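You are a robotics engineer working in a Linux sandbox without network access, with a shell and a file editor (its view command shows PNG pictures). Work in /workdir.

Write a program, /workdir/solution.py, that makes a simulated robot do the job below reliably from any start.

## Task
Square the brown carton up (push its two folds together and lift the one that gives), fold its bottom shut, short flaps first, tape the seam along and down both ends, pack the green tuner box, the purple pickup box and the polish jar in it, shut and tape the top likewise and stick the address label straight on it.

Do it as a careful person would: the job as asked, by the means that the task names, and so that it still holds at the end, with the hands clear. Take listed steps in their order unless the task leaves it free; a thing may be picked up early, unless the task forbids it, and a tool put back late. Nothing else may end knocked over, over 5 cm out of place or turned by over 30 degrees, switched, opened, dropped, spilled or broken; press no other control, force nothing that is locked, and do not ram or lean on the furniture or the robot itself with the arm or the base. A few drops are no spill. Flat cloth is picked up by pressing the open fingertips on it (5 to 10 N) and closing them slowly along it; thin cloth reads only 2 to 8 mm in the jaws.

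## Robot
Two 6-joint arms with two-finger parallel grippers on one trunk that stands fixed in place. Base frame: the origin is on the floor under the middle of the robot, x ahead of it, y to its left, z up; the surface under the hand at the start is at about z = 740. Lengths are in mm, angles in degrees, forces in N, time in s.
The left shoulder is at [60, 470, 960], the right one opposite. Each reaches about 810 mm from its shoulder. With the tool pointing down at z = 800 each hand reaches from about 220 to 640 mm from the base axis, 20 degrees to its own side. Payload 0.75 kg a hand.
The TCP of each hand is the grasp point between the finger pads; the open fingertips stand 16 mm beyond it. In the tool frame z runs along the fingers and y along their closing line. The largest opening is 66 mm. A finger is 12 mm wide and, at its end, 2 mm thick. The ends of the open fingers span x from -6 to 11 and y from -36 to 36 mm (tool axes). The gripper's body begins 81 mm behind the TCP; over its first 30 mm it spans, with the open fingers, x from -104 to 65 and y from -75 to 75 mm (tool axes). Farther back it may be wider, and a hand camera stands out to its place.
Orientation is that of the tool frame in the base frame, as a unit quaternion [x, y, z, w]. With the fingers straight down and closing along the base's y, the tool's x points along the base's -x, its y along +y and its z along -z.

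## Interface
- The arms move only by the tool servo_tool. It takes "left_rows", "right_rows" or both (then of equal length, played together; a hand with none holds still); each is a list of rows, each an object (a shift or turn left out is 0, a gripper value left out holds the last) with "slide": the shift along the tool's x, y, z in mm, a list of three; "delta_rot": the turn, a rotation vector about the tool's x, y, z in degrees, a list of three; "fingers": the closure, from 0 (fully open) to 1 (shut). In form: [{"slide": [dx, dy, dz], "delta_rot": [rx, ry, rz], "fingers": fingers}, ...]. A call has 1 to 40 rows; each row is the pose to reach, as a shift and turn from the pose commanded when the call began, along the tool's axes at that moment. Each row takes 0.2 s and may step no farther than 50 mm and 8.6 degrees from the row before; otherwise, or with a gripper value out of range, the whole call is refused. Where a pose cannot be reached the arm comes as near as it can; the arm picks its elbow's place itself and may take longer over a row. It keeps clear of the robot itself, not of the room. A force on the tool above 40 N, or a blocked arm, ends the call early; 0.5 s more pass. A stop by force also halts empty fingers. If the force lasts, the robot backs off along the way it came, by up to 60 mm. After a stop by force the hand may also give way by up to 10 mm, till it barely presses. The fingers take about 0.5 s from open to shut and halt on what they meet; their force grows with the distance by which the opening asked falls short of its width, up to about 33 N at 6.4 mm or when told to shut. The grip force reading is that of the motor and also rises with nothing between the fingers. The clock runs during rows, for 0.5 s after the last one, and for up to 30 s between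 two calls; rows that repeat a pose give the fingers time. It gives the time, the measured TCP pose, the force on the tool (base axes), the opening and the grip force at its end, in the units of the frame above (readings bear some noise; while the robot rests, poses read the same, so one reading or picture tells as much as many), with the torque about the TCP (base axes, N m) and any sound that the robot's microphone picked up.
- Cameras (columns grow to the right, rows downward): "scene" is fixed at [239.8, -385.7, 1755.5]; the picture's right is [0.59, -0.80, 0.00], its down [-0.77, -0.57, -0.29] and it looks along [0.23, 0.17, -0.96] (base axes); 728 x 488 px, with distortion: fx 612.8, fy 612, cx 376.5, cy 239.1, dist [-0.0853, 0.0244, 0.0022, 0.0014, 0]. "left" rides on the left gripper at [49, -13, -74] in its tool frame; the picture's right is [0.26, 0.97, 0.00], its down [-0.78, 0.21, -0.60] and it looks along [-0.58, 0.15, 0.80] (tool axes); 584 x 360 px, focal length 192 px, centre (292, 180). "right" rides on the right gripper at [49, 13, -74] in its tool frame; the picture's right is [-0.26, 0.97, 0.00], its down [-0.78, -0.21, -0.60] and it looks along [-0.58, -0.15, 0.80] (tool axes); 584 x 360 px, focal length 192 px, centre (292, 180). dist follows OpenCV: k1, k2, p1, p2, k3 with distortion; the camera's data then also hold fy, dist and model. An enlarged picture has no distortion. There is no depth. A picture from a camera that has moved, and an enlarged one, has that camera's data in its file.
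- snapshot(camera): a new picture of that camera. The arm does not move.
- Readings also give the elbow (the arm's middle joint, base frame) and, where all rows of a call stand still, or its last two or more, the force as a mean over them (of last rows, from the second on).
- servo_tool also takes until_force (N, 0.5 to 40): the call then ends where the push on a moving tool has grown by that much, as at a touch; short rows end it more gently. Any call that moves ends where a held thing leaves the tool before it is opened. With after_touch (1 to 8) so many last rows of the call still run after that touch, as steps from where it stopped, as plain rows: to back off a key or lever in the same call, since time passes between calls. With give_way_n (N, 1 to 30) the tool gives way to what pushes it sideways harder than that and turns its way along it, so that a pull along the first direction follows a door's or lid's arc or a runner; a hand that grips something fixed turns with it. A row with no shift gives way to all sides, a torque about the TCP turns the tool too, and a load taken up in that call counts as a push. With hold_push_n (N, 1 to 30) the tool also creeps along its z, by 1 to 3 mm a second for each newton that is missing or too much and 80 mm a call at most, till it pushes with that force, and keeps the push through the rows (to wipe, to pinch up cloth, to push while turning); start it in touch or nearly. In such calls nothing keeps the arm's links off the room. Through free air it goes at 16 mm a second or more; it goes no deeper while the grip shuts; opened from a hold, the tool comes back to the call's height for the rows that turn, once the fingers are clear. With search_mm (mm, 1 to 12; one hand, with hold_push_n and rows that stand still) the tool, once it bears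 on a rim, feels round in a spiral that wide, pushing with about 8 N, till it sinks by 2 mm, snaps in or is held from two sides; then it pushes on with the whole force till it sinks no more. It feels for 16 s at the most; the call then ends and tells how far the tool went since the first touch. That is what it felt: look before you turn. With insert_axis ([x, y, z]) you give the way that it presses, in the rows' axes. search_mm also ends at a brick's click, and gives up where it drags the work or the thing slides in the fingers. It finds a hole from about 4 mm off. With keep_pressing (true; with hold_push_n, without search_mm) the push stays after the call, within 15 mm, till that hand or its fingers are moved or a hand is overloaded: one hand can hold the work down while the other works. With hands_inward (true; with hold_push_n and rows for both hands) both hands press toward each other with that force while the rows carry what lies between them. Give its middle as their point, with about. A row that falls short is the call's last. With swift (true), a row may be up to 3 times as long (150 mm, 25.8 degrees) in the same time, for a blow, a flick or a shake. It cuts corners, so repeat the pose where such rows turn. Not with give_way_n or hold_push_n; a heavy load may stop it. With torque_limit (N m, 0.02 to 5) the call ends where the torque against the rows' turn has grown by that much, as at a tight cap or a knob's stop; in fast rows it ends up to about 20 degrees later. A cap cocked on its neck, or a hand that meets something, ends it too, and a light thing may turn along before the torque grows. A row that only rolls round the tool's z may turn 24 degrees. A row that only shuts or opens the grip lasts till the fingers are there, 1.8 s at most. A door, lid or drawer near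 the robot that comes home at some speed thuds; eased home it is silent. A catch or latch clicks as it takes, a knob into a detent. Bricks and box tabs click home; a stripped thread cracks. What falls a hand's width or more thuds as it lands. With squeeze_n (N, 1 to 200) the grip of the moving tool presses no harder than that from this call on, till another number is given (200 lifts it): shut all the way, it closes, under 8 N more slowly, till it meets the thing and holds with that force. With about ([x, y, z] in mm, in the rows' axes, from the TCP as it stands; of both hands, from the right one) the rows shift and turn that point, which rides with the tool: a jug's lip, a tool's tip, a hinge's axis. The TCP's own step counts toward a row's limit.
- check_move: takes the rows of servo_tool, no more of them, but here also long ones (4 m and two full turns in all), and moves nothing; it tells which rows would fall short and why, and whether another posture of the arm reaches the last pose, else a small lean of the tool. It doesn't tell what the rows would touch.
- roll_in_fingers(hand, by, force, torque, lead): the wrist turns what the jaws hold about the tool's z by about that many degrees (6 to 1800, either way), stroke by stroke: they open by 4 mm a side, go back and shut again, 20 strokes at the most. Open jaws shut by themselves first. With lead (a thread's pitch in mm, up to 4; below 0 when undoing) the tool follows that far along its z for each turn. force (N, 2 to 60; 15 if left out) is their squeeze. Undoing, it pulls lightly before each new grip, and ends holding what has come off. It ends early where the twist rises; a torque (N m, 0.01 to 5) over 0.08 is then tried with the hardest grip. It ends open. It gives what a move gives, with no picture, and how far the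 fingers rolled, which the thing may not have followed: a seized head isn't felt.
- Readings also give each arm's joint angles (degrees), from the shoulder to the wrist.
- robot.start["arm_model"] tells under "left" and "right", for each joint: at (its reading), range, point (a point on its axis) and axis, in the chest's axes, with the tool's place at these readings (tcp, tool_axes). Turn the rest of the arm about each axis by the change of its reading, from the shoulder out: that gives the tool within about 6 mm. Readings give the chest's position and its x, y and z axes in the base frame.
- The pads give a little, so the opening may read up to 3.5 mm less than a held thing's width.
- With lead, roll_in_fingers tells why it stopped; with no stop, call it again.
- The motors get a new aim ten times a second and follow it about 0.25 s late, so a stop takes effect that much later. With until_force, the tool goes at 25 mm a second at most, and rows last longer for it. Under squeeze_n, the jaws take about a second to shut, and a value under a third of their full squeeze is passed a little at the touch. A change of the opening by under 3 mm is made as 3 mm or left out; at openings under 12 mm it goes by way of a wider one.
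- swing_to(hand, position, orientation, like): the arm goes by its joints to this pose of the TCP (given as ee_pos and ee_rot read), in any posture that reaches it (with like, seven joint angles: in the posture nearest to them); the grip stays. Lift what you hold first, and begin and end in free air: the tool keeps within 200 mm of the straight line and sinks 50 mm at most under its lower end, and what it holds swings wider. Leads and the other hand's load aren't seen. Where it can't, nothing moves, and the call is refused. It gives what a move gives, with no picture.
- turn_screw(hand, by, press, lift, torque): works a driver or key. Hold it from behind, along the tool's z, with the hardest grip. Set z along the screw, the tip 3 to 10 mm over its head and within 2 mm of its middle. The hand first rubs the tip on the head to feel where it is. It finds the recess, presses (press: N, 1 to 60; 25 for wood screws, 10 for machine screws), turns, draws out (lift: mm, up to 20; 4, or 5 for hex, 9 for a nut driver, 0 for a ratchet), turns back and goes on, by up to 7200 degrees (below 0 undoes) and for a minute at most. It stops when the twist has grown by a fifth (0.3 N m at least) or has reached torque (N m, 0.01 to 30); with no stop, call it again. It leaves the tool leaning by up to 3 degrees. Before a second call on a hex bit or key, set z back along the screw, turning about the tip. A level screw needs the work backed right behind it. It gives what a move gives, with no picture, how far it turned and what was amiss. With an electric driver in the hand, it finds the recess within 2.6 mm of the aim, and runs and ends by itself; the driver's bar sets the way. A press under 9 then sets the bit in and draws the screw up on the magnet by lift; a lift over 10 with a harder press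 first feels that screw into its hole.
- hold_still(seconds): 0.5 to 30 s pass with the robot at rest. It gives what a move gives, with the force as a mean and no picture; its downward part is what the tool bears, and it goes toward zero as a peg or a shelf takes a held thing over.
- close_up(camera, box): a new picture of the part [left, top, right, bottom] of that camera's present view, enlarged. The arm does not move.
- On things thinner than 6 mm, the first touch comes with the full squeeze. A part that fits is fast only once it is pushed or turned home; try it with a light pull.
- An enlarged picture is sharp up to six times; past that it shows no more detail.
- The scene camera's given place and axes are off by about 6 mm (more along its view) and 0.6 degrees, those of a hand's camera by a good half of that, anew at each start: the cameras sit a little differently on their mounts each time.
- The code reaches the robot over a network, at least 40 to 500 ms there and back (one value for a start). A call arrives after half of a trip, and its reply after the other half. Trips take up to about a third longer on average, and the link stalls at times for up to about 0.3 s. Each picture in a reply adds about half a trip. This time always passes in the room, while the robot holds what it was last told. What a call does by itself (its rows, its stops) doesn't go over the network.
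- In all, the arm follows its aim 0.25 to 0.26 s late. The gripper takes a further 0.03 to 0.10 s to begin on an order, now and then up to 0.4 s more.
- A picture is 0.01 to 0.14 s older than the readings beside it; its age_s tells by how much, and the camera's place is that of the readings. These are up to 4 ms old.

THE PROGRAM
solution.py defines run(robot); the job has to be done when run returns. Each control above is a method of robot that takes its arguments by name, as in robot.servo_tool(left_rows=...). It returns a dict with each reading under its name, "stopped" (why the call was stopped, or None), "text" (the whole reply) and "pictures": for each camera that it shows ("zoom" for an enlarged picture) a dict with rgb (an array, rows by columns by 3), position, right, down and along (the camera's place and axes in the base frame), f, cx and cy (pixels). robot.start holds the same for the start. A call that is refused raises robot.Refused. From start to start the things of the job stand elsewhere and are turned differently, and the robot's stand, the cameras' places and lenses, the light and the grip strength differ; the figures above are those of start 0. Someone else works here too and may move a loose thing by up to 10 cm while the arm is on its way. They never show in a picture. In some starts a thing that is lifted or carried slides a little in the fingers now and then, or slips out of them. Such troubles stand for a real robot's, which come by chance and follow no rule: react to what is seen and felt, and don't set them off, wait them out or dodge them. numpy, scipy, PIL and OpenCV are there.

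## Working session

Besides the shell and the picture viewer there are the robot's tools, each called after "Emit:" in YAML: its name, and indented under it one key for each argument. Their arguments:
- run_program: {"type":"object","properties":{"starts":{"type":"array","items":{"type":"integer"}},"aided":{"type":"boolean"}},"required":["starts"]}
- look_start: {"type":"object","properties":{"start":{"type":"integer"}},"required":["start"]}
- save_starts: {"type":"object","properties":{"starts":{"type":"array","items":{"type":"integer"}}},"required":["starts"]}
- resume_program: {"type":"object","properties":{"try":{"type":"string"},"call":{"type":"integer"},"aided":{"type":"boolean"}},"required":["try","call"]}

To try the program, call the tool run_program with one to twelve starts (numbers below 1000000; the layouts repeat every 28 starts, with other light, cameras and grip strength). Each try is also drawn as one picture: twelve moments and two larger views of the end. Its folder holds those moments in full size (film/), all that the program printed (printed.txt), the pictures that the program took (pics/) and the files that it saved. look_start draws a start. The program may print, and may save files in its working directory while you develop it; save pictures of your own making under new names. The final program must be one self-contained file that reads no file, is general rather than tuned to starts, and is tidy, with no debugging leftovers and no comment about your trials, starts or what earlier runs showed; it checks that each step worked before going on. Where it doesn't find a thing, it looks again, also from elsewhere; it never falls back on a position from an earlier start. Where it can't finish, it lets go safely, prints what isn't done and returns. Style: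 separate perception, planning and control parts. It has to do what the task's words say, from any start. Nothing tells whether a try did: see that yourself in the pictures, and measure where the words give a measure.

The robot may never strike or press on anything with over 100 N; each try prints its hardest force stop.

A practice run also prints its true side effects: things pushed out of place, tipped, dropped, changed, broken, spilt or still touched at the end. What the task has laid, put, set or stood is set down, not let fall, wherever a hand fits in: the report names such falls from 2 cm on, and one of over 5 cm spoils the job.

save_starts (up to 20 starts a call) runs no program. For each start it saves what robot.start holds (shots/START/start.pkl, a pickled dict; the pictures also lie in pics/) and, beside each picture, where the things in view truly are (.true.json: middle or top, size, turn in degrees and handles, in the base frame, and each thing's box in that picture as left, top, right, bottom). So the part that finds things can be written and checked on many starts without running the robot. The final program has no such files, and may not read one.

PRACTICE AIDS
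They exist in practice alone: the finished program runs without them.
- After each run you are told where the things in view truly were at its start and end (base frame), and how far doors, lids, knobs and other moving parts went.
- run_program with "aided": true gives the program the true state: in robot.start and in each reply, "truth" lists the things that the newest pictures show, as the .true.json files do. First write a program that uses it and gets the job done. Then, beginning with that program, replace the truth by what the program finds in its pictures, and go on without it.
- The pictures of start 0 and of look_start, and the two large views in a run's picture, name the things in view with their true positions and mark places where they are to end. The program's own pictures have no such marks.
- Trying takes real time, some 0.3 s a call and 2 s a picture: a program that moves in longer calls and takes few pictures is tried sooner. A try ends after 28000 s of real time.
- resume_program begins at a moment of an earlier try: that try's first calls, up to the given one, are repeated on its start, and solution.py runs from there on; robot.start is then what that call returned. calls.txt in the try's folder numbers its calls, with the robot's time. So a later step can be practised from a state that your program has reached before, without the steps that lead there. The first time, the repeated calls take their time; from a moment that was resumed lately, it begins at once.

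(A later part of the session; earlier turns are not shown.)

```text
truly, at the start (base frame, mm): brown carton middle [428.0, -159.0, 742.0], turned -72.0 degrees; green tuner box middle [531.0, 81.0, 757.0], turned -4.0 degrees; brown carton inside top [385.0, -173.0, 828.0], turned -72.0 degrees; purple pickup box middle [401.0, 140.0, 759.0], turned 166.0 degrees; polish jar middle [440.0, 247.0, 761.0], turned 124.0 degrees; address label middle [507.0, 205.0, 815.0], turned -96.0 degrees; brown carton left bottom flap middle [331.0, -154.0, 749.0], turned to 0.0 degrees (shut 90.0, open 0.0); brown carton front bottom flap middle [339.0, -189.0, 742.0], turned to 0.0 degrees (shut 90.0, open 0.0); brown carton left wall middle [416.0, -126.0, 749.0], turned to 2.0 degrees (shut 90.0, open 0.0); brown carton back bottom flap middle [392.0, -350.0, 752.0], turned to 0.0 degrees (shut 90.0, open 0.0); brown carton back wall middle [481.0, -320.0, 752.0], turned to 178.0 degrees (shut 90.0, open 0.0); brown carton left top flap middle [502.0, -97.0, 749.0], turned to 0.0 degrees (shut 90.0, open 0.0); brown carton right bottom flap middle [407.0, -382.0, 745.0], turned to -0.0 degrees (shut 90.0, open 0.0); brown carton front top flap middle [517.0, -129.0, 742.0], turned to 0.0 degrees (shut 90.0, open 0.0); brown carton right wall middle [492.0, -354.0, 745.0], turned to 2.0 degrees (shut 90.0, open 0.0); brown carton back top flap middle [570.0, -291.0, 752.0], turned to 0.0 degrees (shut 90.0, open 0.0)
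truly, at the end (base frame, mm): green tuner box middle [531.0, 81.0, 757.0], turned -4.0 degrees; brown carton inside top [386.0, -167.0, 829.0], turned -72.0 degrees; purple pickup box middle [401.0, 140.0, 759.0], turned 166.0 degrees; polish jar middle [440.0, 247.0, 761.0], turned 124.0 degrees; address label middle [507.0, 205.0, 815.0], turned -96.0 degrees; brown carton right wall middle [492.0, -348.0, 744.0], turned to 2.0 degrees (shut 90.0, open 0.0); brown carton right bottom flap middle [406.0, -376.0, 744.0], turned to 0.1 degrees (shut 90.0, open 0.0); brown carton back wall middle [481.0, -314.0, 751.0], turned to 178.0 degrees (shut 90.0, open 0.0); brown carton back bottom flap middle [392.0, -343.0, 751.0], turned to 0.3 degrees (shut 90.0, open 0.0); brown carton right top flap middle [577.0, -320.0, 744.0], turned to -0.0 degrees (shut 90.0, open 0.0); brown carton back top flap middle [570.0, -286.0, 751.0], turned to 0.4 degrees (shut 90.0, open 0.0); red tape gun middle [725.0, -445.0, 769.0], turned -23.0 degrees
truly, parts that move: brown carton left bottom flap turns from 90 (shut) to 0 (open) degrees: 0 at the start, 0 to 0.3 on the way, 0.3 at the end; brown carton front bottom flap turns from 90 (shut) to 0 (open) degrees: 0 at the start, 0 to 0 on the way, 0 at the end; brown carton left wall turns from 90 (shut) to 0 (open) degrees: 2 at the start, 2 to 2 on the way, 2 at the end; brown carton back bottom flap turns from 90 (shut) to 0 (open) degrees: 0 at the start, 0 to 0.3 on the way, 0.3 at the end; brown carton back wall turns from 90 (shut) to 0 (open) degrees: 178 at the start, 178 to 178 on the way, 178 at the end; brown carton left top flap turns from 90 (shut) to 0 (open) degrees: 0 at the start, 0 to 0.3 on the way, 0.3 at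 the end; brown carton right bottom flap turns from 90 (shut) to 0 (open) degrees: -0 at the start, -0 to 0.1 on the way, 0.1 at the end; brown carton front top flap turns from 90 (shut) to 0 (open) degrees: 0 at the start, 0 to 0 on the way, 0 at the end

start 319: the program ran to its end; ended at 251 s after 148 calls; force stops 0; side effects: none; picture: runs/110_start319/film.png
truly, at the start (base frame, mm): brown carton middle [445.0, -15.0, 742.0], turned -90.0 degrees; green tuner box middle [423.0, 272.0, 757.0], turned 80.0 degrees; brown carton inside top [400.0, -15.0, 828.0], turned -90.0 degrees; purple pickup box middle [306.0, 156.0, 759.0], turned -14.0 degrees; polish jar middle [314.0, 400.0, 761.0], turned 41.0 degrees; address label middle [516.0, 225.0, 815.0], turned -90.0 degrees; brown carton left bottom flap middle [355.0, 20.0, 749.0], turned to 0.0 degrees (shut 90.0, open 0.0); brown carton front bottom flap middle [351.0, -15.0, 742.0], turned to 0.0 degrees (shut 90.0, open 0.0); brown carton back bottom flap middle [351.0, -185.0, 752.0], turned to 0.0 degrees (shut 90.0, open 0.0); brown carton left wall middle [445.0, 20.0, 749.0], turned to 2.0 degrees (shut 90.0, open 0.0); label feeder middle [576.0, 225.0, 777.0], turned -90.0 degrees; brown carton back wall middle [445.0, -185.0, 752.0], turned to 178.0 degrees (shut 90.0, open 0.0); brown carton left top flap middle [535.0, 20.0, 749.0], turned to 0.0 degrees (shut 90.0, open 0.0); brown carton front top flap middle [539.0, -15.0, 742.0], turned to 0.0 degrees (shut 90.0, open 0.0); brown carton back top flap middle [539.0, -185.0, 752.0], turned to 0.0 degrees (shut 90.0, open 0.0)
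truly, at the end (base frame, mm): green tuner box middle [423.0, 272.0, 757.0], turned 80.0 degrees; brown carton inside top [401.0, -18.0, 833.0], turned -90.0 degrees; purple pickup box middle [306.0, 156.0, 759.0], turned -14.0 degrees; polish jar middle [314.0, 400.0, 761.0], turned 41.0 degrees; address label middle [516.0, 225.0, 815.0], turned -90.0 degrees; red tape gun middle [261.0, -313.0, 769.0], turned -67.0 degrees; brown carton back bottom flap middle [351.0, -185.0, 750.0], turned to 0.4 degrees (shut 90.0, open 0.0)
truly, parts that move: brown carton left bottom flap turns from 90 (shut) to 0 (open) degrees: 0 at the start, 0 to 0.1 on the way, 0.1 at the end; brown carton front bottom flap turns from 90 (shut) to 0 (open) degrees: 0 at the start, 0 to 0 on the way, 0 at the end; brown carton back bottom flap turns from 90 (shut) to 0 (open) degrees: 0 at the start, 0 to 0.4 on the way, 0.4 at the end; brown carton left wall turns from 90 (shut) to 0 (open) degrees: 2 at the start, 2 to 2 on the way, 2 at the end; brown carton back wall turns from 90 (shut) to 0 (open) degrees: 178 at the start, 178 to 178 on the way, 178 at the end; brown carton left top flap turns from 90 (shut) to 0 (open) degrees: 0 at the start, 0 to 0.1 on the way, 0.1 at the end; brown carton front top flap turns from 90 (shut) to 0 (open) degrees: 0 at the start, 0 to 0 on the way, 0 at the end; brown carton back top flap turns from 90 (shut) to 0 (open) degrees: 0 at the start, 0 to 0.1 on the way, 0.1 at the end
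```

```bash
cd /workdir; for s in 312 313 314 315 316 317 318 319; do echo == $s; grep -E "TRIAL|tumbled|GUN|stop|Traceback|Error" runs/110_start$s/log.txt | cut -c1-250; done
```

```text
== 312
TRIAL right
   tumbled False cpu 1
   GUN seen #51 flat 500,-535,9 handle 380,-578,769 | true [273.0, -337.0, 774.0] -66.0 8 [[219.0, -258.0, 769.0]] 
   tumbled False cpu 1
   GUN seen #59 flat 500,-535,9 handle 380,-578,769 | true [273.0, -337.0, 774.0] -66.0 8 [[219.0, -258.0, 769.0]] 
TRIAL FAILED right the tape gun is not to be seen
   GUN failed #60 flat 500,-535,9 handle 380,-578,769 | true [273.0, -337.0, 774.0] -66.0 8 [[219.0, -258.0, 769.0]] 
TRIAL head
TRIAL FAILED head the tape gun is not to be seen
   GUN failed #79 flat 500,-535,9 handle 380,-578,769 | true [273.0, -337.0, 774.0] -66.0 8 [[219.0, -258.0, 769.0]] 
TRIAL over
TRIAL FAILED over the tape gun is not to be seen
   GUN failed #98 flat 500,-535,9 handle 380,-578,769 | true [273.0, -337.0, 774.0] -66.0 8 [[219.0, -258.0, 769.0]] 
== 313
TRIAL over
   GUN hanging True w 21.8 z 1078 #39 flat 625,-416,9 handle 505,-459,769 | true [667.0, -431.0, 971.0] 5.0 66 [[631.0, -452.0, 1056.0]] 
   tumbled True upside down:64 cpu 1
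   GUN seen #52 upside down 510,-426,-56 handle 460,-309,769 | true [484.0, -401.0, 769.0] -56.0 180 [[446.0, -314.0, 769.0]] 
   tumbled True upside down:73 cpu 1
   GUN seen #60 upside down 509,-426,-56 handle 459,-309,769 | true [484.0, -401.0, 769.0] -56.0 180 [[446.0, -314.0, 769.0]] 
   GUN hanging True w 21.8 z 1082 #67 upside down 509,-426,-56 handle 459,-309,769 | true [562.0, -528.0, 955.0] -56.0 113 [[557.0, -489.0, 1041.0]] 
   tumbled True flat:504 upside down:73 cpu 1
   GUN seen #80 flat 544,-412,10 handle 425,-458,769 | true [495.0, -438.0, 769.0] 8.0 0 [[405.0, -468.0, 769.0]] OLD
   tumbled True flat:739 cpu 1
   GUN seen #88 flat 543,-413,10 handle 424,-458,769 | true [495.0, -438.0, 769.0] 8.0 0 [[405.0, -468.0, 769.0]] 
   GUN hanging True w 21.8 z 1073 #96 flat 543,-413,10 handle 424,-458,769 | true [656.0, -413.0, 977.0] 9.0 59 [[611.0, -437.0, 1057.0]] 
   tumbled True flat:536 upside down:111 cpu 1
   GUN seen #109 flat 521,-413,10 handle 402,-460,769 | true [472.0, -439.0, 769.0] 9.0 0 [[382.0, -470.0, 769.0]] 
   tumbled True flat:734 cpu 1
   GUN seen #117 flat 520,-414,10 handle 401,-460,769 | true [472.0, -439.0, 769.0] 9.0 0 [[382.0, -470.0, 769.0]] 
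   GUN hanging True w 21.8 z 1078 #124 flat 520,-414,10 handle 401,-460,769 | true [632.0, -412.0, 974.0] 9.0 62 [[592.0, -436.0, 1057.0]] 
   tumbled True flat:541 upside down:103 cpu 1
   GUN seen #137 flat 524,-412,10 handle 406,-458,769 | true [475.0, -438.0, 769.0] 8.0 0 [[385.0, -469.0, 769.0]] 
   tumbled True flat:732 cpu 1
   GUN seen #145 flat 523,-413,10 handle 404,-459,769 | true [475.0, -438.0, 769.0] 8.0 0 [[385.0, -469.0, 769.0]] 
   GUN hanging True w 21.8 z 1076 #152 flat 523,-413,10 handle 404,-459,769 | true [635.0, -413.0, 971.0] 8.0 62 [[594.0, -437.0, 1053.0]] 
   tumbled True flat:532 upside down:103 cpu 1
   GUN seen #165 flat 526,-412,10 handle 407,-457,769 | true [477.0, -437.0, 769.0] 8.0 0 [[387.0, -467.0, 769.0]] 
   tumbled True flat:733 cpu 1
   GUN seen #173 flat 525,-413,10 handle 406,-458,769 | true [477.0, -437.0, 769.0] 8.0 0 [[387.0, -467.0, 769.0]] 
   GUN hanging True w 21.8 z 1073 #181 flat 525,-413,10 handle 406,-458,769 | true [639.0, -411.0, 977.0] 9.0 59 [[594.0, -436.0, 1057.0]] 
TRIAL FAILED over the tape gun could not be laid flat
   GUN failed #187 flat 525,-413,10 handle 406,-458,769 | true [472.0, -439.0, 769.0] 8.0 0 [[382.0, -470.0, 769.0]] 
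== 314
TRIAL left
   tumbled False cpu 1
   GUN seen #49 flat 606,-556,2 handle 481,-583,769 | true [510.0, -592.0, 886.0] -25.0 108 [[439.0, -550.0, 934.0]] OLD
   tumbled False cpu 1
   GUN seen #57 flat 606,-556,2 handle 481,-583,769 | true [510.0, -592.0, 886.0] -25.0 108 [[439.0, -550.0, 934.0]] OLD
TRIAL FAILED left the tape gun is not to be seen
   GUN failed #58 flat 606,-556,2 handle 481,-583,769 | true [510.0, -592.0, 886.0] -25.0 108 [[439.0, -550.0, 934.0]] OLD
TRIAL right
TRIAL FAILED right the tape gun is not to be seen
   GUN failed #77 flat 606,-556,2 handle 481,-583,769 | true [510.0, -592.0, 886.0] -25.0 108 [[439.0, -550.0, 934.0]] OLD
TRIAL head
TRIAL FAILED head the tape gun is not to be seen
   GUN failed #96 flat 606,-556,2 handle 481,-583,769 | true [510.0, -592.0, 886.0] -25.0 108 [[439.0, -550.0, 934.0]] OLD
TRIAL over
TRIAL FAILED over the tape gun is not to be seen
   GUN failed #115 flat 606,-556,2 handle 481,-583,769 | true [510.0, -592.0, 886.0] -25.0 108 [[439.0, -550.0, 934.0]] OLD
== 315
TRIAL left
   tumbled False cpu 1
   GUN seen #49 flat 582,-515,19 handle 471,-579,769 | true [326.0, -268.0, 780.0] 104.0 2 [[366.0, -354.0, 778.0]] 
   tumbled False cpu 1
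   GUN seen #57 flat 582,-515,19 handle 471,-579,769 | true [326.0, -268.0, 780.0] 104.0 2 [[366.0, -354.0, 778.0]] 
TRIAL FAILED left the tape gun is not to be seen
   GUN failed #58 flat 582,-515,19 handle 471,-579,769 | true [326.0, -268.0, 780.0] 104.0 2 [[366.0, -354.0, 778.0]] 
TRIAL right
TRIAL FAILED right the tape gun is not to be seen
   GUN failed #77 flat 582,-515,19 handle 471,-579,769 | true [326.0, -268.0, 780.0] 104.0 2 [[366.0, -354.0, 778.0]] OLD
TRIAL head
TRIAL FAILED head the tape gun is not to be seen
   GUN failed #96 flat 582,-515,19 handle 471,-579,769 | true [326.0, -268.0, 780.0] 104.0 2 [[366.0, -354.0, 778.0]] OLD
TRIAL over
TRIAL FAILED over the tape gun is not to be seen
   GUN failed #115 flat 582,-515,19 handle 471,-579,769 | true [326.0, -268.0, 780.0] 104.0 2 [[366.0, -354.0, 778.0]] OLD
== 316
TRIAL right
   tumbled False cpu 0
   GUN seen #50 flat 561,-520,10 handle 442,-565,769 | true [475.0, -459.0, 900.0] -31.0 98 [[397.0, -410.0, 924.0]] OLD
   tumbled False cpu 1
   GUN seen #58 flat 561,-520,10 handle 442,-565,769 | true [475.0, -459.0, 900.0] -31.0 98 [[397.0, -410.0, 924.0]] OLD
TRIAL FAILED right the tape gun is not to be seen
   GUN failed #59 flat 561,-520,10 handle 442,-565,769 | true [475.0, -459.0, 900.0] -31.0 98 [[397.0, -410.0, 924.0]] OLD
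TRIAL head
TRIAL FAILED head the tape gun is not to be seen
   GUN failed #88 flat 558,-372,0 handle 433,-396,769 | true [475.0, -459.0, 900.0] -31.0 98 [[397.0, -410.0, 924.0]] OLD
TRIAL over
TRIAL FAILED over the tape gun is not to be seen
   GUN failed #107 flat 558,-372,0 handle 433,-396,769 | true [475.0, -459.0, 900.0] -31.0 98 [[397.0, -410.0, 924.0]] OLD
== 317
TRIAL over
   GUN hanging True w 21.6 z 1077 #39 flat 492,-577,12 handle 374,-625,769 | true [553.0, -572.0, 955.0] 11.0 66 [[519.0, -596.0, 1040.0]] 
   !41 stopped in row 4 (right hand): the force on the tool passed its limit at 40 N (the readings are from after the stop); the commanded pose is now the measured one < hoist_gun x_drop
   tumbled True flat:817 cpu 1
   GUN seen #52 flat 568,-759,-35 handle 452,-708,769 | true [543.0, -742.0, 769.0] -36.0 0 [[457.0, -701.0, 769.0]] 
   tumbled True flat:787 upside down:211 cpu 1
   GUN seen #60 flat 568,-759,-35 handle 453,-706,769 | true [543.0, -742.0, 769.0] -36.0 0 [[457.0, -701.0, 769.0]] 
   GUN hanging True w 21.6 z 1077 #67 flat 568,-759,-35 handle 453,-706,769 | true [581.0, -770.0, 954.0] -36.0 66 [[540.0, -762.0, 1040.0]] 
   tumbled True flat:705 cpu 1
   GUN seen #80 flat 500,-574,12 handle 382,-623,769 | true [473.0, -587.0, 769.0] 11.0 0 [[385.0, -622.0, 769.0]] OLD
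   tumbled True flat:809 cpu 1
   GUN seen #88 flat 499,-574,12 handle 381,-623,769 | true [473.0, -587.0, 769.0] 11.0 0 [[385.0, -622.0, 769.0]] 
   GUN RIGHTED 7,0 #89 flat 499,-574,12 handle 381,-623,769 | true [473.0, -587.0, 769.0] 11.0 0 [[385.0, -622.0, 769.0]] 
TRIAL left
   tumbled True flat:66 cpu 1
   GUN seen #108 flat 221,-403,-46 handle 117,-330,769 | true [228.0, -429.0, 767.0] 104.0 118 [[227.0, -490.0, 693.0]] 
TRIAL FAILED left no way to look
   GUN failed #109 flat 221,-403,-46 handle 117,-330,769 | true [228.0, -429.0, 767.0] 104.0 118 [[227.0, -490.0, 693.0]] 
TRIAL right
TRIAL FAILED right no way to reach the tape gun
   GUN failed #114 flat 221,-403,-46 handle 117,-330,769 | true [228.0, -429.0, 767.0] 104.0 118 [[227.0, -490.0, 694.0]] OLD
TRIAL head
TRIAL FAILED head no way to reach the tape gun
   GUN failed #119 flat 221,-403,-46 handle 117,-330,769 | true [228.0, -429.0, 767.0] 104.0 118 [[227.0, -490.0, 694.0]] OLD
== 318
TRIAL over
   GUN hanging True w 21.7 z 1079 #39 flat 575,-501,-6 handle 448,-511,769 | true [615.0, -509.0, 952.0] -8.0 72 [[585.0, -523.0, 1041.0]] 
   tumbled True upside down:208 cpu 1
   GUN seen #52 upside down 510,-514,-56 handle 459,-397,769 | true [497.0, -479.0, 769.0] -54.0 180 [[457.0, -393.0, 770.0]] 
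   tumbled True upside down:213 cpu 1
   GUN seen #60 upside down 510,-514,-55 handle 459,-397,769 | true [497.0, -479.0, 769.0] -54.0 180 [[457.0, -393.0, 770.0]] 
   GUN hanging True w 21.7 z 1078 #67 upside down 510,-514,-55 handle 459,-397,769 | true [580.0, -604.0, 965.0] -56.0 111 [[576.0, -566.0, 1052.0]] 
   !69 stopped in row 4 (right hand): the force on the tool passed its limit at 40 N (the readings are from after the stop); the commanded pose is now the measured one < hoist_gun right_gun
   tumbled True flat:596 upside down:143 cpu 1
   GUN seen #80 flat 525,-371,158 handle 650,-394,769 | true [725.0, -445.0, 769.0] -23.0 180 [[646.0, -393.0, 769.0]] 
   tumbled False cpu 1
   GUN seen #88 flat 525,-371,158 handle 650,-394,769 | true [725.0, -445.0, 769.0] -23.0 180 [[646.0, -393.0, 769.0]] 
TRIAL FAILED over the tape gun is not to be seen
   GUN failed #89 flat 525,-371,158 handle 650,-394,769 | true [725.0, -445.0, 769.0] -23.0 180 [[646.0, -393.0, 769.0]] 
== 319
TRIAL right
   tumbled True flat:677 cpu 1
   GUN seen #51 flat 285,-345,-66 handle 212,-240,769 | true [261.0, -313.0, 769.0] -67.0 1 [[209.0, -234.0, 768.0]] 
   tumbled True flat:634 cpu 1
   GUN seen #59 flat 284,-346,-66 handle 212,-241,769 | true [261.0, -313.0, 769.0] -67.0 1 [[209.0, -234.0, 768.0]] 
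TRIAL FAILED right no way to right the tape gun
   GUN failed #60 flat 284,-346,-66 handle 212,-241,769 | true [261.0, -313.0, 769.0] -67.0 1 [[209.0, -234.0, 768.0]] 
TRIAL head
TRIAL FAILED head the tape gun could not be taken up
   GUN failed #114 flat 286,-348,-67 handle 215,-243,769 | true [261.0, -313.0, 769.0] -67.0 1 [[209.0, -234.0, 768.0]] 
TRIAL over
   tumbled True flat:678 cpu 1
   GUN seen #134 flat 285,-346,-66 handle 212,-241,769 | true [261.0, -313.0, 769.0] -67.0 1 [[209.0, -234.0, 768.0]] 
   tumbled True flat:638 cpu 1
   GUN seen #142 flat 284,-346,-66 handle 212,-241,769 | true [261.0, -313.0, 769.0] -67.0 1 [[209.0, -234.0, 768.0]] 
TRIAL FAILED over no way to right the tape gun
   GUN failed #143 flat 284,-346,-66 handle 212,-241,769 | true [261.0, -313.0, 769.0] -67.0 1 [[209.0, -234.0, 768.0]] 
```

```bash
cd /workdir; for s in 311 297 303 306; do echo == $s; sed -n '/close_flaps/,$p' runs/110_start$s/log.txt | cut -c1-170 | grep -iE "flatten|trouble|note|again|high" | head -20; done; grep -n "def flatten" -A52 dev/job.py
```

```text
== 311
== 297
== 303
== 306
588:    def flatten(self, hand, H, grasp, rows, force):
589-        """Takes a hand on a long flap through rows of the flap's angle, the hand's turn and the opening, and presses.
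590-
591-        Where the hand stays up, its inner finger is under the flap: it tries again farther in. Gives the hinge that it went by.
592-        """
593-        for _ in range(4):
594-            path = [high_pinch(H, grasp, *row) for row in rows]
595-            self.rig.play({hand: path}, {hand: [1 - row[2] / 66 * (row[2] > CARD) for row in rows]},
596-                          push={hand: [np.interp(row[0], (0, 54, 66, 91), (0, 4, 10, 13)) * -Z for row in rows]}, loose=True)
597-            self.press_down(hand, path[-1], force, force + 3)
598-            height = self.rig.at(hand)[2, 3] - path[-1][2, 3]
599-            if height < -9:
600-                raise Trouble('a long flap has slipped away')
601-            if height < 9:
602-                return H
603-            H, rows = shifted(H, 8 * H[:3, 1]), rows[-6:]
604-        raise Trouble('a long flap does not go down')
605-
606-    def fold_long(self, H, back, front):
607-        """Each hand lays its long flap flat while the other one keeps the carton from sliding; the left one ends on both."""
608-        self.take_flap('left', 'front', lambda: (front[:3], front_flap_path(self.carton, front)), FROM_THE_END)
609-        for rows in (FLATTENING + TILTING, SHUTTING):
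610-            H = self.flatten('right', H, back, rows, 13)
611-        self.carton.values[[4, 6, 7]] = 90
612-        self.follow_carton()
613-        H = self.carton.hinge('front')
614-        H = shifted(H, (self.rig.at('left') - high_pinch(H, front, 0, 0))[:3, 3] @ H[:3, 0] * H[:3, 0])
615-        self.flatten('left', H, front, [(a, a, CARD) for a in range(0, 56, 6)] + FLATTENING + STRADDLING, 19)
616-        self.carton.values[5] = 90
617-
618-    def close_flaps(self):
619-        """Folds the upper flaps shut; where that goes wrong, lets them spring up and begins again."""
620-        for attempt in range(2):
621-            try:
622-                return self.fold_flaps(attempt > 0)
623-            except Trouble:
624-                self.let_go()
625-                self.watch(*HANDS)
626-                self.carton.values[4:] = 15
627-                self.see_carton(20.0, [Carton((*self.carton.values[:2], self.carton.values[2] + 90 - a, a, 15, 0, 15, 0), self.carton.z) for a in (70, 110)])
628-        self.fold_flaps(True)
629-
630-    def fold_flaps(self, again):
631-        """Folds the short flaps and then the long ones; the left hand stays on the seam."""
632-        rig, blocks = self.rig, self.blocks('carton')
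633-        if self.carton.z == Carton.TOP_UP:
634-            self.open_flap('front')
635-        spot = plan_work(self.carton.z, blocks, self.carton.values[:2])
636-        there = standing(spot, self.carton.z)
637-        back, pin = best(BACK_GRASPS, lambda g: back_flap_cost(there, g, blocks), 'fold the back flap', 12), plan_pin(there, blocks)
638-        hold, way = best(FRONT_GRASPS, lambda g: front_flap_cost(there, g, blocks), 'fold the front flap', 12), plan_high_pinch(there, pin, blocks)
639-        grasp = self.take_right(spot, arm_blocks('left', posture('left', back_flap_path(there, back)[0]))[2:])
640-        self.pull_square(there, back, grasp)
```

```bash
cd /workdir; grep -n "def plan_gun" -B2 -A22 dev/plan.py; grep -n "def plan_toppling" -B12 -A75 dev/plan.py; grep -n "def locate_tumbled" -B45 -A32 dev/find.py
```

```text
366-
367-
368:def plan_gun(F, grasp):
369-    """The hand's pose on the lying gun, swivelled a little where the wrist needs that."""
370-    T = F @ pose(29 * Z) @ grasp
371-    options = {turn: pose(T[:3, 3], rz(turn) @ T[:3, :3]) for turn in (0, -5, 5, -10, 10, -14, 14)}
372-
373-    def cost(turn):
374-        T = options[turn]
375-        return strain('right', line(shifted(T, 120 * Z), T, 10)) + (turn / 16) ** 2
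376-
377-    return options[best(options, cost, 'reach the tape gun', 12)]
378-
379-
380-def plan_laying(F, grasp):
381-    """The hand's poses that bring the gun down head first, so that it lies level in the fingers only just over its place."""
382-    T = plan_gun(F, grasp)
383-    nose = T @ inv(grasp) @ pose(NOSE)
384-
385-    def path(tilt):
386-        rows = [(tilt, 110), (tilt, 60), (tilt * 2 / 3, 55), (tilt / 3, 50), (0, 45), (0, 0)]
387-        return [shifted(nose @ pose(R=ry(turn)) @ inv(nose) @ T, height * Z) for turn, height in rows]
388-
389-    def cost(tilt):
390-        first, *rest = path(tilt)
384-
385-    def path(tilt):
386-        rows = [(tilt, 110), (tilt, 60), (tilt * 2 / 3, 55), (tilt / 3, 50), (0, 45), (0, 0)]
387-        return [shifted(nose @ pose(R=ry(turn)) @ inv(nose) @ T, height * Z) for turn, height in rows]
388-
389-    def cost(tilt):
390-        first, *rest = path(tilt)
391-        return bent_strain([first] + route(first, rest, 20, 3)) + ((49 - tilt) / 30) ** 2
392-
393-    return path(best(range(0, 50, 7), cost, 'lay the tape gun down', 16))
394-
395-
396:def plan_toppling(gun, blocks):
397-    """Shut fingertips push the top of the standing gun's roll toward its plate."""
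398-    top, way = gun.middle[:3, 3] + 36 * Z, -gun.middle[:3, 2]
399-    paths = [[fingertip_pose(top + along * way + up * Z, level(a, slope), way) for along, up in ((-55, 80), (-55, 0), (30, 0), (30, 80))]
400-             for a in range(0, 360, 30) for slope in (90, 75, 60)]
401-    return best(paths, lambda path: strain('right', path) + shortfall(clearance(path, blocks, 0), 20, 5)
402-                + shortfall(clearance(path[:2], gun.blocks, 0), 20, 5) - path[0][:3, 2] @ way, 'push the tape gun over', 8)
403-
404-
405-def swinging(G, slant, flip, rows, share=1.0):
406-    """A hand on the handle's tail, slanted from the gun's top toward its nose, takes that through rows of the way forward and up."""
407-    T = G @ pose((-160, -24, 0), ry(-slant) @ np.diag([1.0, -1, -1]) @ rz(flip))
408-    return [shifted(T, share * forward * G[:3, 0] + up * Z) for forward, up in rows]
409-
410-
411-def plan_righting(gun, F, blocks):
412-    """The way that hoists the gun by its tail till it hangs in the fingers, and the one that lays it down flat near the frame F."""
413-    def cheapest(ways, blocks):
414-        return min(((more + strain('right', route(path[0], path[1:], 40)) + shortfall(clearance(path, blocks, 53), 10, 2), path)
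415-                    for more, path in ways), key=lambda way: way[0])
416-
417-    def ways(flip):
418-        ups = [(1 - share + abs(slant) / 100, swinging(gun.middle, slant if gun.lie == 'flat' else 180 - slant, flip, HOISTING, share))
419-               for slant in range(-30, 46, 15) for share in (1, 0.5, 0)]
420-        downs = [(abs(x - F[0, 3]) / 200, swinging(shifted(F, vec(x - F[0, 3], 0, 29)), 38, flip, LOWERING)) for x in (F[0, 3], 520, 480, 440)]
421-        return cheapest(ups, blocks + gun.blocks), cheapest(downs, blocks)
422-
423-    (_, up), (_, down) = best([ways(flip) for flip in (0, 180)], lambda both: both[0][0] + both[1][0], 'right the tape gun', 10)
424-    return up, down
425-
426-
427-def gun_pose(U, x, z, lean, grasp=GUN_GRASP):
428-    """The tool pose that has the gun's roller at a point by the seam, its handle leaning toward the left end."""
429-    down = -(ry(lean) @ Z)
430-    R = np.column_stack([down, np.cross(Y, down), Y])
431-    return U @ pose(vec(x, 0, z) - R @ ROLLER, R) @ grasp
432-
433-
434-def gun_path(U, rows, grasp=GUN_GRASP):
435-    return [gun_pose(U, *row[:3], grasp) for row in rows]
436-
437-
438-def bent_strain(path):
439-    """Where the right hand bears a weight or has to press, its elbow has to stay well bent."""
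440-    path = path[:1] + route(path[0], path[1:], 60, 15)
441-    margin_left = ease('right', path)
442-    if margin_left <= 0:
443-        return 99.0
444-    return shortfall(margin_left, 20, 3) + shortfall(follow('right', path, postures('right', path[0])[0])[:, 2].min(), 62, 45)
445-
446-
447-def tape_cost(carton):
448-    return bent_strain(gun_path(carton.seam, TAPE_START[:1] + TAPE_OVER[1::2] + TAPE_MIDDLE[1:2] + TAPE_ALONG + TAPE_DOWN[::2] + TAPE_CUT[-1:]))
449-
450-
451-def pressing_cost(carton):
452-    return bent_strain([high_pinch(carton.hinge('back'), (-97, -52, 180, -25), *row) for row in FLATTENING[::3] + TILTING[::2] + SHUTTING[-1:]])
453-
454-
455-def plan_steadying(carton, blocks):
456-    """Where the left hand presses on the back flap while the gun goes by."""
457-    path = gun_path(carton.seam, TAPE_MIDDLE[-1:] + TAPE_ALONG + TAPE_DOWN[::2] + TAPE_CUT[-1:])
458-    path = route(path[0], path[1:], 20, 10)
459-    gun = [Block(T @ inv(GUN_GRASP) @ pose(middle), size) for T in path for size, middle in (((108, 108, 58), (0, 0, 0)), ((70, 60, 58), (85, -46, 0)))]
460-
461-    def cost(option):
462-        T = reaching(carton.seam, (option[0], -68, SURFACE), option[1:])
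463-        return (strain('left', [shifted(T, 40 * Z), T]) + shortfall(clearance([T], gun, 0), 20, 8) + shortfall(clearance([T], blocks, 0), 25, 8)
464-                + option[0] / 200 + (50 - option[2]) / 80)
465-
466-    x, *way = best([(x, azimuth, down, roll) for x in (30, 55, 80) for azimuth in (130, 140, 150) for down in (30, 40, 50) for roll in (0,)],
467-                   cost, 'steady the carton')
468-    return (x, -68, SURFACE), way
469-
470-
471-def plan_work(z, blocks, near):
107-
108-def locate(views, thing, middle, reach):
109-    """Finds a thing near the middle and notes its place; tells whether it did."""
110-    values, quality = search(views, thing, middle, reach)
111-    if quality < 0.22:
112-        return False
113-    model = Model(thing.parts, values, (20, 20, 20 if len(thing.turns) > 1 else 0.01), views)
114-    fit([model], (12, 8, 5, 4, 3, 3))
115-    if model.agreement < 0.4 or model.seen < 15:
116-        return False
117-    thing.values = model.values
118-    return True
119-
120-
121-def locate_leaflet(views, leaflet, middle, reach):
122-    """The leaflet's foot shows its distance and its turn; where it stands along that line is told by its outline."""
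123-    foot, _ = search(views, leaflet, middle, reach)
124-    models = [Model(leaflet.parts, foot + along * direction(foot[2] + 90), (30, 40, 10), views) for along in (-160, -80, 0, 80, 160)]
125-    for model in models:
126-        fit([model], (20, 14, 9, 6, 4, 3))
127-    model = max(models, key=lambda m: m.seen)
128-    leaflet.values = model.values if model.seen > 40 else None
129-
130-
131-def shown_area(views, thing):
132-    """How much of a thing's outline, in mm², the views show to have its colour, less what they show not to."""
133-    total = 0.0
134-    for view in views:
135-        scale = np.linalg.norm(view.pose()[:3, 3] - thing.frame[:3, 3]) / view.f[0]
136-        for colour, solids in thing.parts(thing.values).items():
137-            total += scale ** 2 * (2 * view.score(colour) - 1)[(view.cover(solids) > 0) & (view.hidden == 0)].sum()
138-    return total
139-
140-
141-def locate_fallen(views, box):
142-    """Finds on which of its faces a box has come to lie, and where."""
143-    flat, middle, found = ITEMS[box.name], box.values[:2], [(-np.inf, (box.size,), box.values)]
144-    for stance in ((flat,), ((flat[0], flat[2], flat[1]),), (flat, True)):
145-        box.lay(*stance)
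146-        if locate(views, box, middle, 60):
147-            found.append((shown_area(views, box), stance, box.values))
148-    _, stance, box.values = max(found, key=lambda f: f[0])
149-    box.lay(*stance)
150-
151-
152:def locate_tumbled(views, gun, middle, reach):
153-    """Finds how the tape gun has come to lie, and where; tells whether it did."""
154-    found = [(-np.inf, gun.lie, gun.values)]
155-    for lie in Gun.STANCES:
156-        gun.lay(lie, True)
157-        if locate(views, gun, middle, reach):
158-            found.append((shown_area(views, gun), lie, gun.values))
159-    _, lie, gun.values = max(found, key=lambda f: f[0])
160-    gun.lay(lie)
161-    return len(found) > 1
162-
163-
164-def search_carton(views, guess, reach, turn):
165-    """The guess, shifted and turned so that it lies on brown in all the views."""
166-    shifts = lattice(*[np.arange(-reach, reach + 1, 12.0)] * 2, (0,))
167-    found = []
168-    for angle in np.arange(-turn, turn + 1, 7.0):
169-        carton = Carton(guess.values + np.eye(8)[2] * angle, guess.z)
170-        points = np.vstack([[0.8 * p + 0.2 * s.mean(0) for p in s[[0, 3, 5, 6]]] for s in carton.solids])
171-        match = 0
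172-        for view in views:
173-            px = view.project(points + shifts[:, None])
174-            match = match + np.where(sample(view.hidden, px, 1) > 0, 0.7, sample(view.score('brown'), px)).mean(1)
175-        for i in np.argsort(-match)[:3]:
176-            found.append(Carton(carton.values + np.append(shifts[i], np.zeros(5)), guess.z))
177-    return max(found, key=lambda c: shown_area(views, c))
178-
179-
180-def fit_carton(views, guess, flaps=3.0):
181-    """The carton that best matches the views, near a guess whose flaps' angles are known that well; and how well it does."""
182-    lying = guess.z == Carton.LYING
183-    model = Model(guess.parts, guess.values, [25, 25, 10, 15 if lying else 4 if guess.z == Carton.BOTTOM_UP else 1, *np.broadcast_to(flaps, 4)], views)
184-    fit([model], (20, 14, 9, 6, 4, 3, 3))
```

```bash
cd /workdir; grep -n "close_flaps" runs/110_start306/log.txt | head -3; grep -vE "^\s+(pic|see|fit)" runs/110_start306/log.txt | cut -c1-160 | tail -70; grep -n "def find_fallen" -A32 dev/job.py; grep -n "def look_at" -A22 dev/job.py; grep -n "def carry" -A32 dev/job.py; grep -n "    def lift" -A22 dev/job.py
```

```text
82:     ~ close_flaps done #352 t=593 cpu 9: C 303,-223,876 y-63.0 t90; wall 91; Blrfb 90,90,90,90; Tlrfb 0,-,0,1
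  err label -1,-3,-3 leafl ? tape  -4,-3,1 green 0,-1,0 purpl 0,1,-1 polis 1,-1,0 carton -3,-3,-1,0 | [ 0.  -0.3  0.2  1.  -0.4  4.7] [-0.7  0.3 -0.2  0.8  0.8 
     ~ survey done #30 t=67 cpu 4: C 505,-252,742 y-103.0 t0; wall 2
plan reach the polish j (0,0,26 0) 0.0
plan reach the polish j (0,0,26 0) 0.0
[put] #54 t=111 | L 8,-81,901 lag 2,-1,2 F 1,0,-6 w 66 q 95,45,47,0,88,95
plan reach the purple p (0,0,26 0.075) 0.1
[put] #67 t=134 | L 5,2,902 lag 1,-2,2 F 0,0,-8 w 66
plan reach the green tu (28,0,29 0.587) 3.1
plan draw a box clear 518,-5,793 0.1
plan reach the green tu (0,0,26 0.15) 0.2
[put] #92 t=176 | L 0,85,904 lag 2,-3,2 F 0,1,-8 w 66
     ~ clear_table done #93 t=176 cpu 5: C 505,-252,742 y-103.0 t0; wall 2
plan find room for the  435,-220,740 1.6
plan slide the carton 0,-85,26 0.0
plan find room for the  435,-220,740 1.8
plan slide the carton 0,-180,26 0.0
plan square the carton ((-75 0) 50) 3.5
[lift_fold] #174 t=322 | L 419,-81,762 lag -1,-1,0 F 9,-12,-9 w 0 | R 447,-488,836 lag 1,0,0 F 1,1,-7 w 66
     ~  C 460,-214,742 y-86.0 t0; wall 2
plan find room for the  435,-220,740 1.1
plan slide the carton 0,-85,26 0.0
plan square the carton ((-75 0) 50) 2.6
[bend_corners] #239 t=426 | R 433,-371,927 lag 1,-1,-1 F -1,1,-3 w 66
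     ~  C 462,-264,742 y-87.0 t0; wall 85; Blrfb 0,0,1,0
[lift_fold] #242 t=429 | L 416,19,1156 lag -1,0,-2 F -15,14,-13 w 0 q 44,25,42,22,80,-33 | R 433,-392,994 lag 1,0,2 F 1,0,-6 w 66
     ~  C 462,-264,742 y-87.0 t0; wall 71; Blrfb 0,0,1,0
     ~ square_up done #249 t=434 cpu 53: C 462,-264,742 y-87.0 t0; wall 71
plan stand the carton u ((360 -230 40) (1 50 28 0)) 0.9
     ~ stand_up done #265 t=470 cpu 1: C 334,-254,876 y-25.0 t90; wall 64; Blrfb 0,0,-1,0
     ~ x_off done #266 t=470 cpu 0: C 334,-254,876 y-25.0 t90; wall 64; Blrfb 0,0,-1,0
plan find room to work (400 -200 30) 1.0
plan fold the back flap (90 45 180) 0.5
plan hold the short fla (-83 40 0 42 180) 0.1
plan fold the front fla (-97 -38 0 0) 0.4
plan press the back fla (-88 -68 180 -10) 0.9
plan fold the right fla (10 -15 0) 0.5
[pull_square] #281 t=502 | L 432,-86,998 lag 2,1,0 F 12,-19,1 w 2 | R 479,-298,985 lag 0,3,3 F 4,4,0 w 2
     ~  C 327,-244,877 y-59.0 t90; wall 89; Blrfb 0,0,-1,0; Tlrfb -1,0,0,1
[fold_right] #285 t=511 | R 436,-220,1040 lag 0,0,3 F 2,0,-6 w 56
     ~  C 322,-232,877 y-60.0 t90; wall 86; Blrfb 0,49,-1,-1; Tlrfb -1,0,0,0
plan hold the carton (-30 -45 180) 0.0
   follow #298 0.93 398,-192,32,86,0,-4,47,-1 err -2,0,2,0
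   press l -1,-3,4 11
   ease -1,-3,4 11
[fold_left] #306 t=540 | L 429,-81,922 lag -1,-3,4 F 3,-5,10 w 40
     ~  C 325,-240,878 y-60.0 t90; wall 87; Blrfb 117,49,-1,0; Tlrfb -1,-,0,0
   ease 1,-6,14 6
   follow #314 0.61 378,-187,23,87,100,-4,47,-1 err -4,-3,-1,0
   press r 2,1,1 7
   follow #319 0.91 381,-180,25,88,100,-4,100,-1 err -1,-4,-1,0
[pin_right] #319 t=551 | R 371,-280,918 lag 2,1,1 F 1,0,10 w 0
     ~  C 301,-212,876 y-64.0 t90; wall 87; Blrfb 116,104,-1,0; Tlrfb 0,0,0,1
   ease 2,-4,13 3
[bend_back] #323 t=557 | L 413,-75,935 lag 3,-1,0 F 2,-3,9 w 3
   follow #328 0.83 378,-185,25,90,92,0,92,50 err -3,-4,-2,1
[take_over] #330 t=564 | R 450,-247,968 lag 2,-1,-2 F 1,0,1 w 3
[hand_over] #331 t=568 | L 349,-16,1018 lag 3,0,3 F 1,-1,-7 w 26 | R 446,-248,964 lag 3,-1,-1 F -2,-1,8 w 2
     ~  C 299,-224,877 y-63.0 t90; wall 90; Blrfb 88,86,-1,53
   press r 2,0,-1 13
   press r 3,0,-1 13
   follow #345 0.86 377,-183,26,91,90,-1,90,90 err -3,0,0,-1
   press l 5,-2,-1 19
[fold_long] #347 t=589 | L 322,-107,936 lag 5,-2,-1 F 5,-13,30 w 48
     ~  C 303,-223,876 y-63.0 t90; wall 91; Blrfb 90,90,90,90; Tlrfb 0,0,-,1
   press l 6,-3,-1 19
     ~ close_flaps done #352 t=593 cpu 9: C 303,-223,876 y-63.0 t90; wall 91; Blrfb 90,90,90,90; Tlrfb 0,-,0,1
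89:    def find_fallen(self, hand, thing, middle):
90-        if thing.name == 'tape gun':
91-            return self.right_gun(middle)
92-        self.look_for(hand, thing, middle, 160)
93-        if thing.name in BOXES:
94-            locate_fallen([self.look_at(hand, (*thing.values[:2], thing.z), 330, turn) for turn in (-35, 35)], thing)
95-            outward = bearing(hand, thing.values)
96-            thing.values[2] = outward + wrapped(thing.values[2] - outward, 180)
97-
98-    def see(self, hand, thing):
99-        """Finds a thing anew; tells whether that could be done from where the hand is."""
100-        if locate([self.sight.view(hand)], thing, thing.values[:2], 30):
101-            return True
102-        self.look_for(hand, thing, thing.values[:2], 160)
103-        return False
104-
105-    def survey(self):
106-        """Finds the things, and with them how far the arms' readings are off."""
107-        views, carton = [], self.things['flat carton']
108-        for i in range(len(OVERVIEWS['left'])):
109-            for hand in HANDS:
110-                point, *way = OVERVIEWS[hand][i]
111-                self.travel(hand, looking(hand, (*point, TABLE), *way), fingers=float(i not in (0, 5)))
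112-            views += [self.sight.view(camera) for camera in HANDS + ('scene',) * (i in (0, 5))]
113-        self.sight.find_mounts(views[:2] + views[-3:-1])
114-        carton.values, _ = search(views, carton, *REGIONS[carton.name])
115-        if self.sight.calibrate([carton], views, (40, 30, 24, 16, 10, 6, 4)) < 0.6:
116-            raise Trouble('the flat carton is not to be seen')
117-        regions = {name: REGIONS.get(name, ITEM_REGION) for name in ('tape gun', 'label feeder', *ITEMS)}
118-        found = [self.things[name] for name, region in regions.items() if locate(views, self.things[name], *region)]
119-        self.sight.calibrate([carton] + found, views, (6, 4, 3, 3))
120-        for name, region in regions.items():
121-            if self.things[name].values is None:
71:    def look_at(self, hand, point, distance=330.0, turn=0.0):
72-        """A picture of a point, from as steeply above as the arm can."""
73-        blocks = self.blocks()
74-        options = [(looking(hand, point, bearing(hand, point) + turn + t, down, d), abs(down - 62) / 60 + abs(t) / 90 + (d - distance) / 400)
75-                   for t in (0, -20, 20) for down in (75, 62, 50, 40) for d in distance + vec(0, 70, 150, 250)]
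76-        T, _ = best(options, lambda o: o[1] + strain(hand, o[:1]) + shortfall(clearance(o[:1], blocks), 40, 30), 'look')
77-        self.travel(hand, T)
78-        return self.sight.view(hand)
79-
80-    def look_for(self, hand, thing, middle, reach):
81-        """Looks for a thing from several sides."""
82-        views = []
83-        for turn, distance in ((0, 380), (35, 420), (-35, 420), (0, 520)):
84-            views += [self.look_at(hand, (*middle, thing.z), distance, turn)]
85-            if locate(views[-1:], thing, middle, reach) or locate(views + [self.sight.view('scene')], thing, middle, reach):
86-                return
87-        raise Trouble('the %s is not to be seen' % thing.name)
88-
89-    def find_fallen(self, hand, thing, middle):
90-        if thing.name == 'tape gun':
91-            return self.right_gun(middle)
92-        self.look_for(hand, thing, middle, 160)
93-        if thing.name in BOXES:
56:    def carry(self, hand, thing, width, T, then, onward=()):
57-        """Takes a held thing to a pose, and slowly through the onward ones. Tells whether it got there; else finds where it has fallen."""
58-        self.lost = self.rig.at(hand)[:3, 3]
59-        self.travel(hand, T, then=then, without=[thing.name])
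60-        if onward and self.holds(hand, width):
61-            self.lost = onward[-1][:3, 3]
62-            if self.rig.move(hand, *onward, mm=12, deg=2)['stopped'] and self.holds(hand, width):
63-                self.rig.move(hand, onward[-1], mm=8, deg=1.5)
64-        if self.holds(hand, width):
65-            return True
66-        self.release(hand, 0)
67-        thing.z = SHELF if PLATFORM.distance(vec(*self.lost[:2], SHELF)) < 1 else TABLE
68-        self.find_fallen(hand, thing, self.lost[:2])
69-        return False
70-
71-    def look_at(self, hand, point, distance=330.0, turn=0.0):
72-        """A picture of a point, from as steeply above as the arm can."""
73-        blocks = self.blocks()
74-        options = [(looking(hand, point, bearing(hand, point) + turn + t, down, d), abs(down - 62) / 60 + abs(t) / 90 + (d - distance) / 400)
75-                   for t in (0, -20, 20) for down in (75, 62, 50, 40) for d in distance + vec(0, 70, 150, 250)]
76-        T, _ = best(options, lambda o: o[1] + strain(hand, o[:1]) + shortfall(clearance(o[:1], blocks), 40, 30), 'look')
77-        self.travel(hand, T)
78-        return self.sight.view(hand)
79-
80-    def look_for(self, hand, thing, middle, reach):
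81-        """Looks for a thing from several sides."""
82-        views = []
83-        for turn, distance in ((0, 380), (35, 420), (-35, 420), (0, 520)):
84-            views += [self.look_at(hand, (*middle, thing.z), distance, turn)]
85-            if locate(views[-1:], thing, middle, reach) or locate(views + [self.sight.view('scene')], thing, middle, reach):
86-                return
87-        raise Trouble('the %s is not to be seen' % thing.name)
88-
173:    def lift(self, hand, width, path):
174-        """Lifts the shut fingers; tells whether they hold a thing of this width. If not, they let go of what they have."""
175-        rig = self.rig
176-        self.taken[hand] = rig.goal(hand)
177-        if self.holds(hand, width) and not rig.move(hand, *path, mm=12)['stopped'] and self.holds(hand, width):
178-            return True
179-        if rig.arm[hand].width > 3:
180-            rig.move(hand, self.taken[hand], mm=12)
181-        self.release(hand, 0)
182-        return False
183-
184-    def release(self, hand, closure):
185-        arm = self.rig.arm[hand]
186-        arm.load, arm.point, self.held[hand], self.taken[hand] = [], vec(0, 0, 16), None, None
187-        self.rig.grip(hand, closure)
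188-        arm.bias[:] = 0
189-
190-    def put(self, hand, T, closure=0.0):
191-        """Sets the held thing down from above, lets go and lifts the hand."""
192-        rig, start = self.rig, self.rig.goal(hand)
193-        rig.trim(hand)
194-        for height, step in ((12, 20), (-2, 5)):
195-            if rig.arm[hand].width > 3:
--
307:    def lift_fold(self, force):
308-        """Pushes the lying carton's folds together, lifts the right one, and bends the corners past square so that they stay."""
309-        rig, corner = self.rig, self.carton.values[3]
310-        corner = corner if corner > 7 else 2.0
311-        ways = squarings(self.carton.base, self.blocks('carton'))
312-        way, slide = best(ways, ways.get, 'square the carton', 12)
313-        stop = stop_pose(self.carton.base, *way)
314-        self.travel('left', shifted(stop, 60 * Z), 1, [stop])
315-        self.travel('right', notch_pose(self.carton.base, corner, -24, 70), 0)
316-        if not self.see_carton():
317-            return
318-        F, rise = self.carton.base, 0.0
319-        rig.both(shifted(stop_pose(F, *way), 12 * Z), notch_pose(F, corner, -24, 6), mm=15)
320-        if not rig.touch('left', -Z, 30, 6):
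321-            raise Trouble('the left hand does not find the table')
322-        if corner < 7:
323-            rig.touch('right', -Z, 30, 2.5, 2)
324-            rise = np.clip(rig.at('right')[2, 3] - notch_pose(F, corner)[2, 3] + 7.5, -6, 6)
325-        rig.move('right', notch_pose(F, corner, -24, rise))
326-        rig.move('right', notch_pose(F, corner, -14, rise), mm=6)
327-        rise += np.clip(rig.arm['right'].lag[2], -6, 0)
328-        rig.move('right', notch_pose(F, corner, -8, rise), mm=6)
329-        if rig.touch('right', F[:3, 1], 56, 4):
--
332:            def lift(*angles):
333-                return [notch_pose(F, a, np.interp(a, (4, 8, 11, 20, 90), (8, 17, 17, 8, 4)), rise + np.interp(a, (60, 90), (0, -3)))
334-                        for a in np.arange(*angles)]
335-
336-            squeeze = np.outer(np.interp(np.arange(30), (0, 5, 12, 29), (0, force, force, 0)), F[:3, 1])
337-            rig.play({'right': lift(corner + 1, corner + 30.5, 1.0), 'left': [rig.goal('left')]}, push={'right': squeeze, 'left': -squeeze})
338-            if rig.arm['right'].lag @ F[:3, 1] > 13.5 and corner < 7:
339-                rig.play({'right': lift(corner + 30, corner, -2.0)})
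340-            elif not rig.play({'right': lift(min(corner + 32, 90), 91, 2.0)})['stopped']:
341-                self.bend_corners(F, slide, rise - 3)
342-        rig.move('right', shifted(rig.goal('right'), 70 * Z - 20 * F[:3, 1]), mm=15)
343-        rig.move('left', shifted(rig.goal('left'), 30 * Z + 10 * F[:3, 1]))
344-
345-    def bend_corners(self, F, slide, rise):
346-        """Goes on from the lifted fold, past square and back."""
347-        rig = self.rig
348-        rig.move('left', shifted(rig.at('left'), 3 * Z))
349-        if slide:
350-            rig.both(*(shifted(rig.goal(h), -slide * F[:3, 1]) for h in HANDS), mm=8)
351-            F = F @ pose((0, -slide, 0))
352-        rig.play({'right': [notch_pose(F, a, 4, rise) for a in (91, 92, 92)]}, push={'right': -8 * Z})
353-        rig.move('left', shifted(rig.goal('left'), 12 * F[:3, 1] + 20 * Z), mm=15)
354-        self.things['carton'] = lying(F, 90.0)
```

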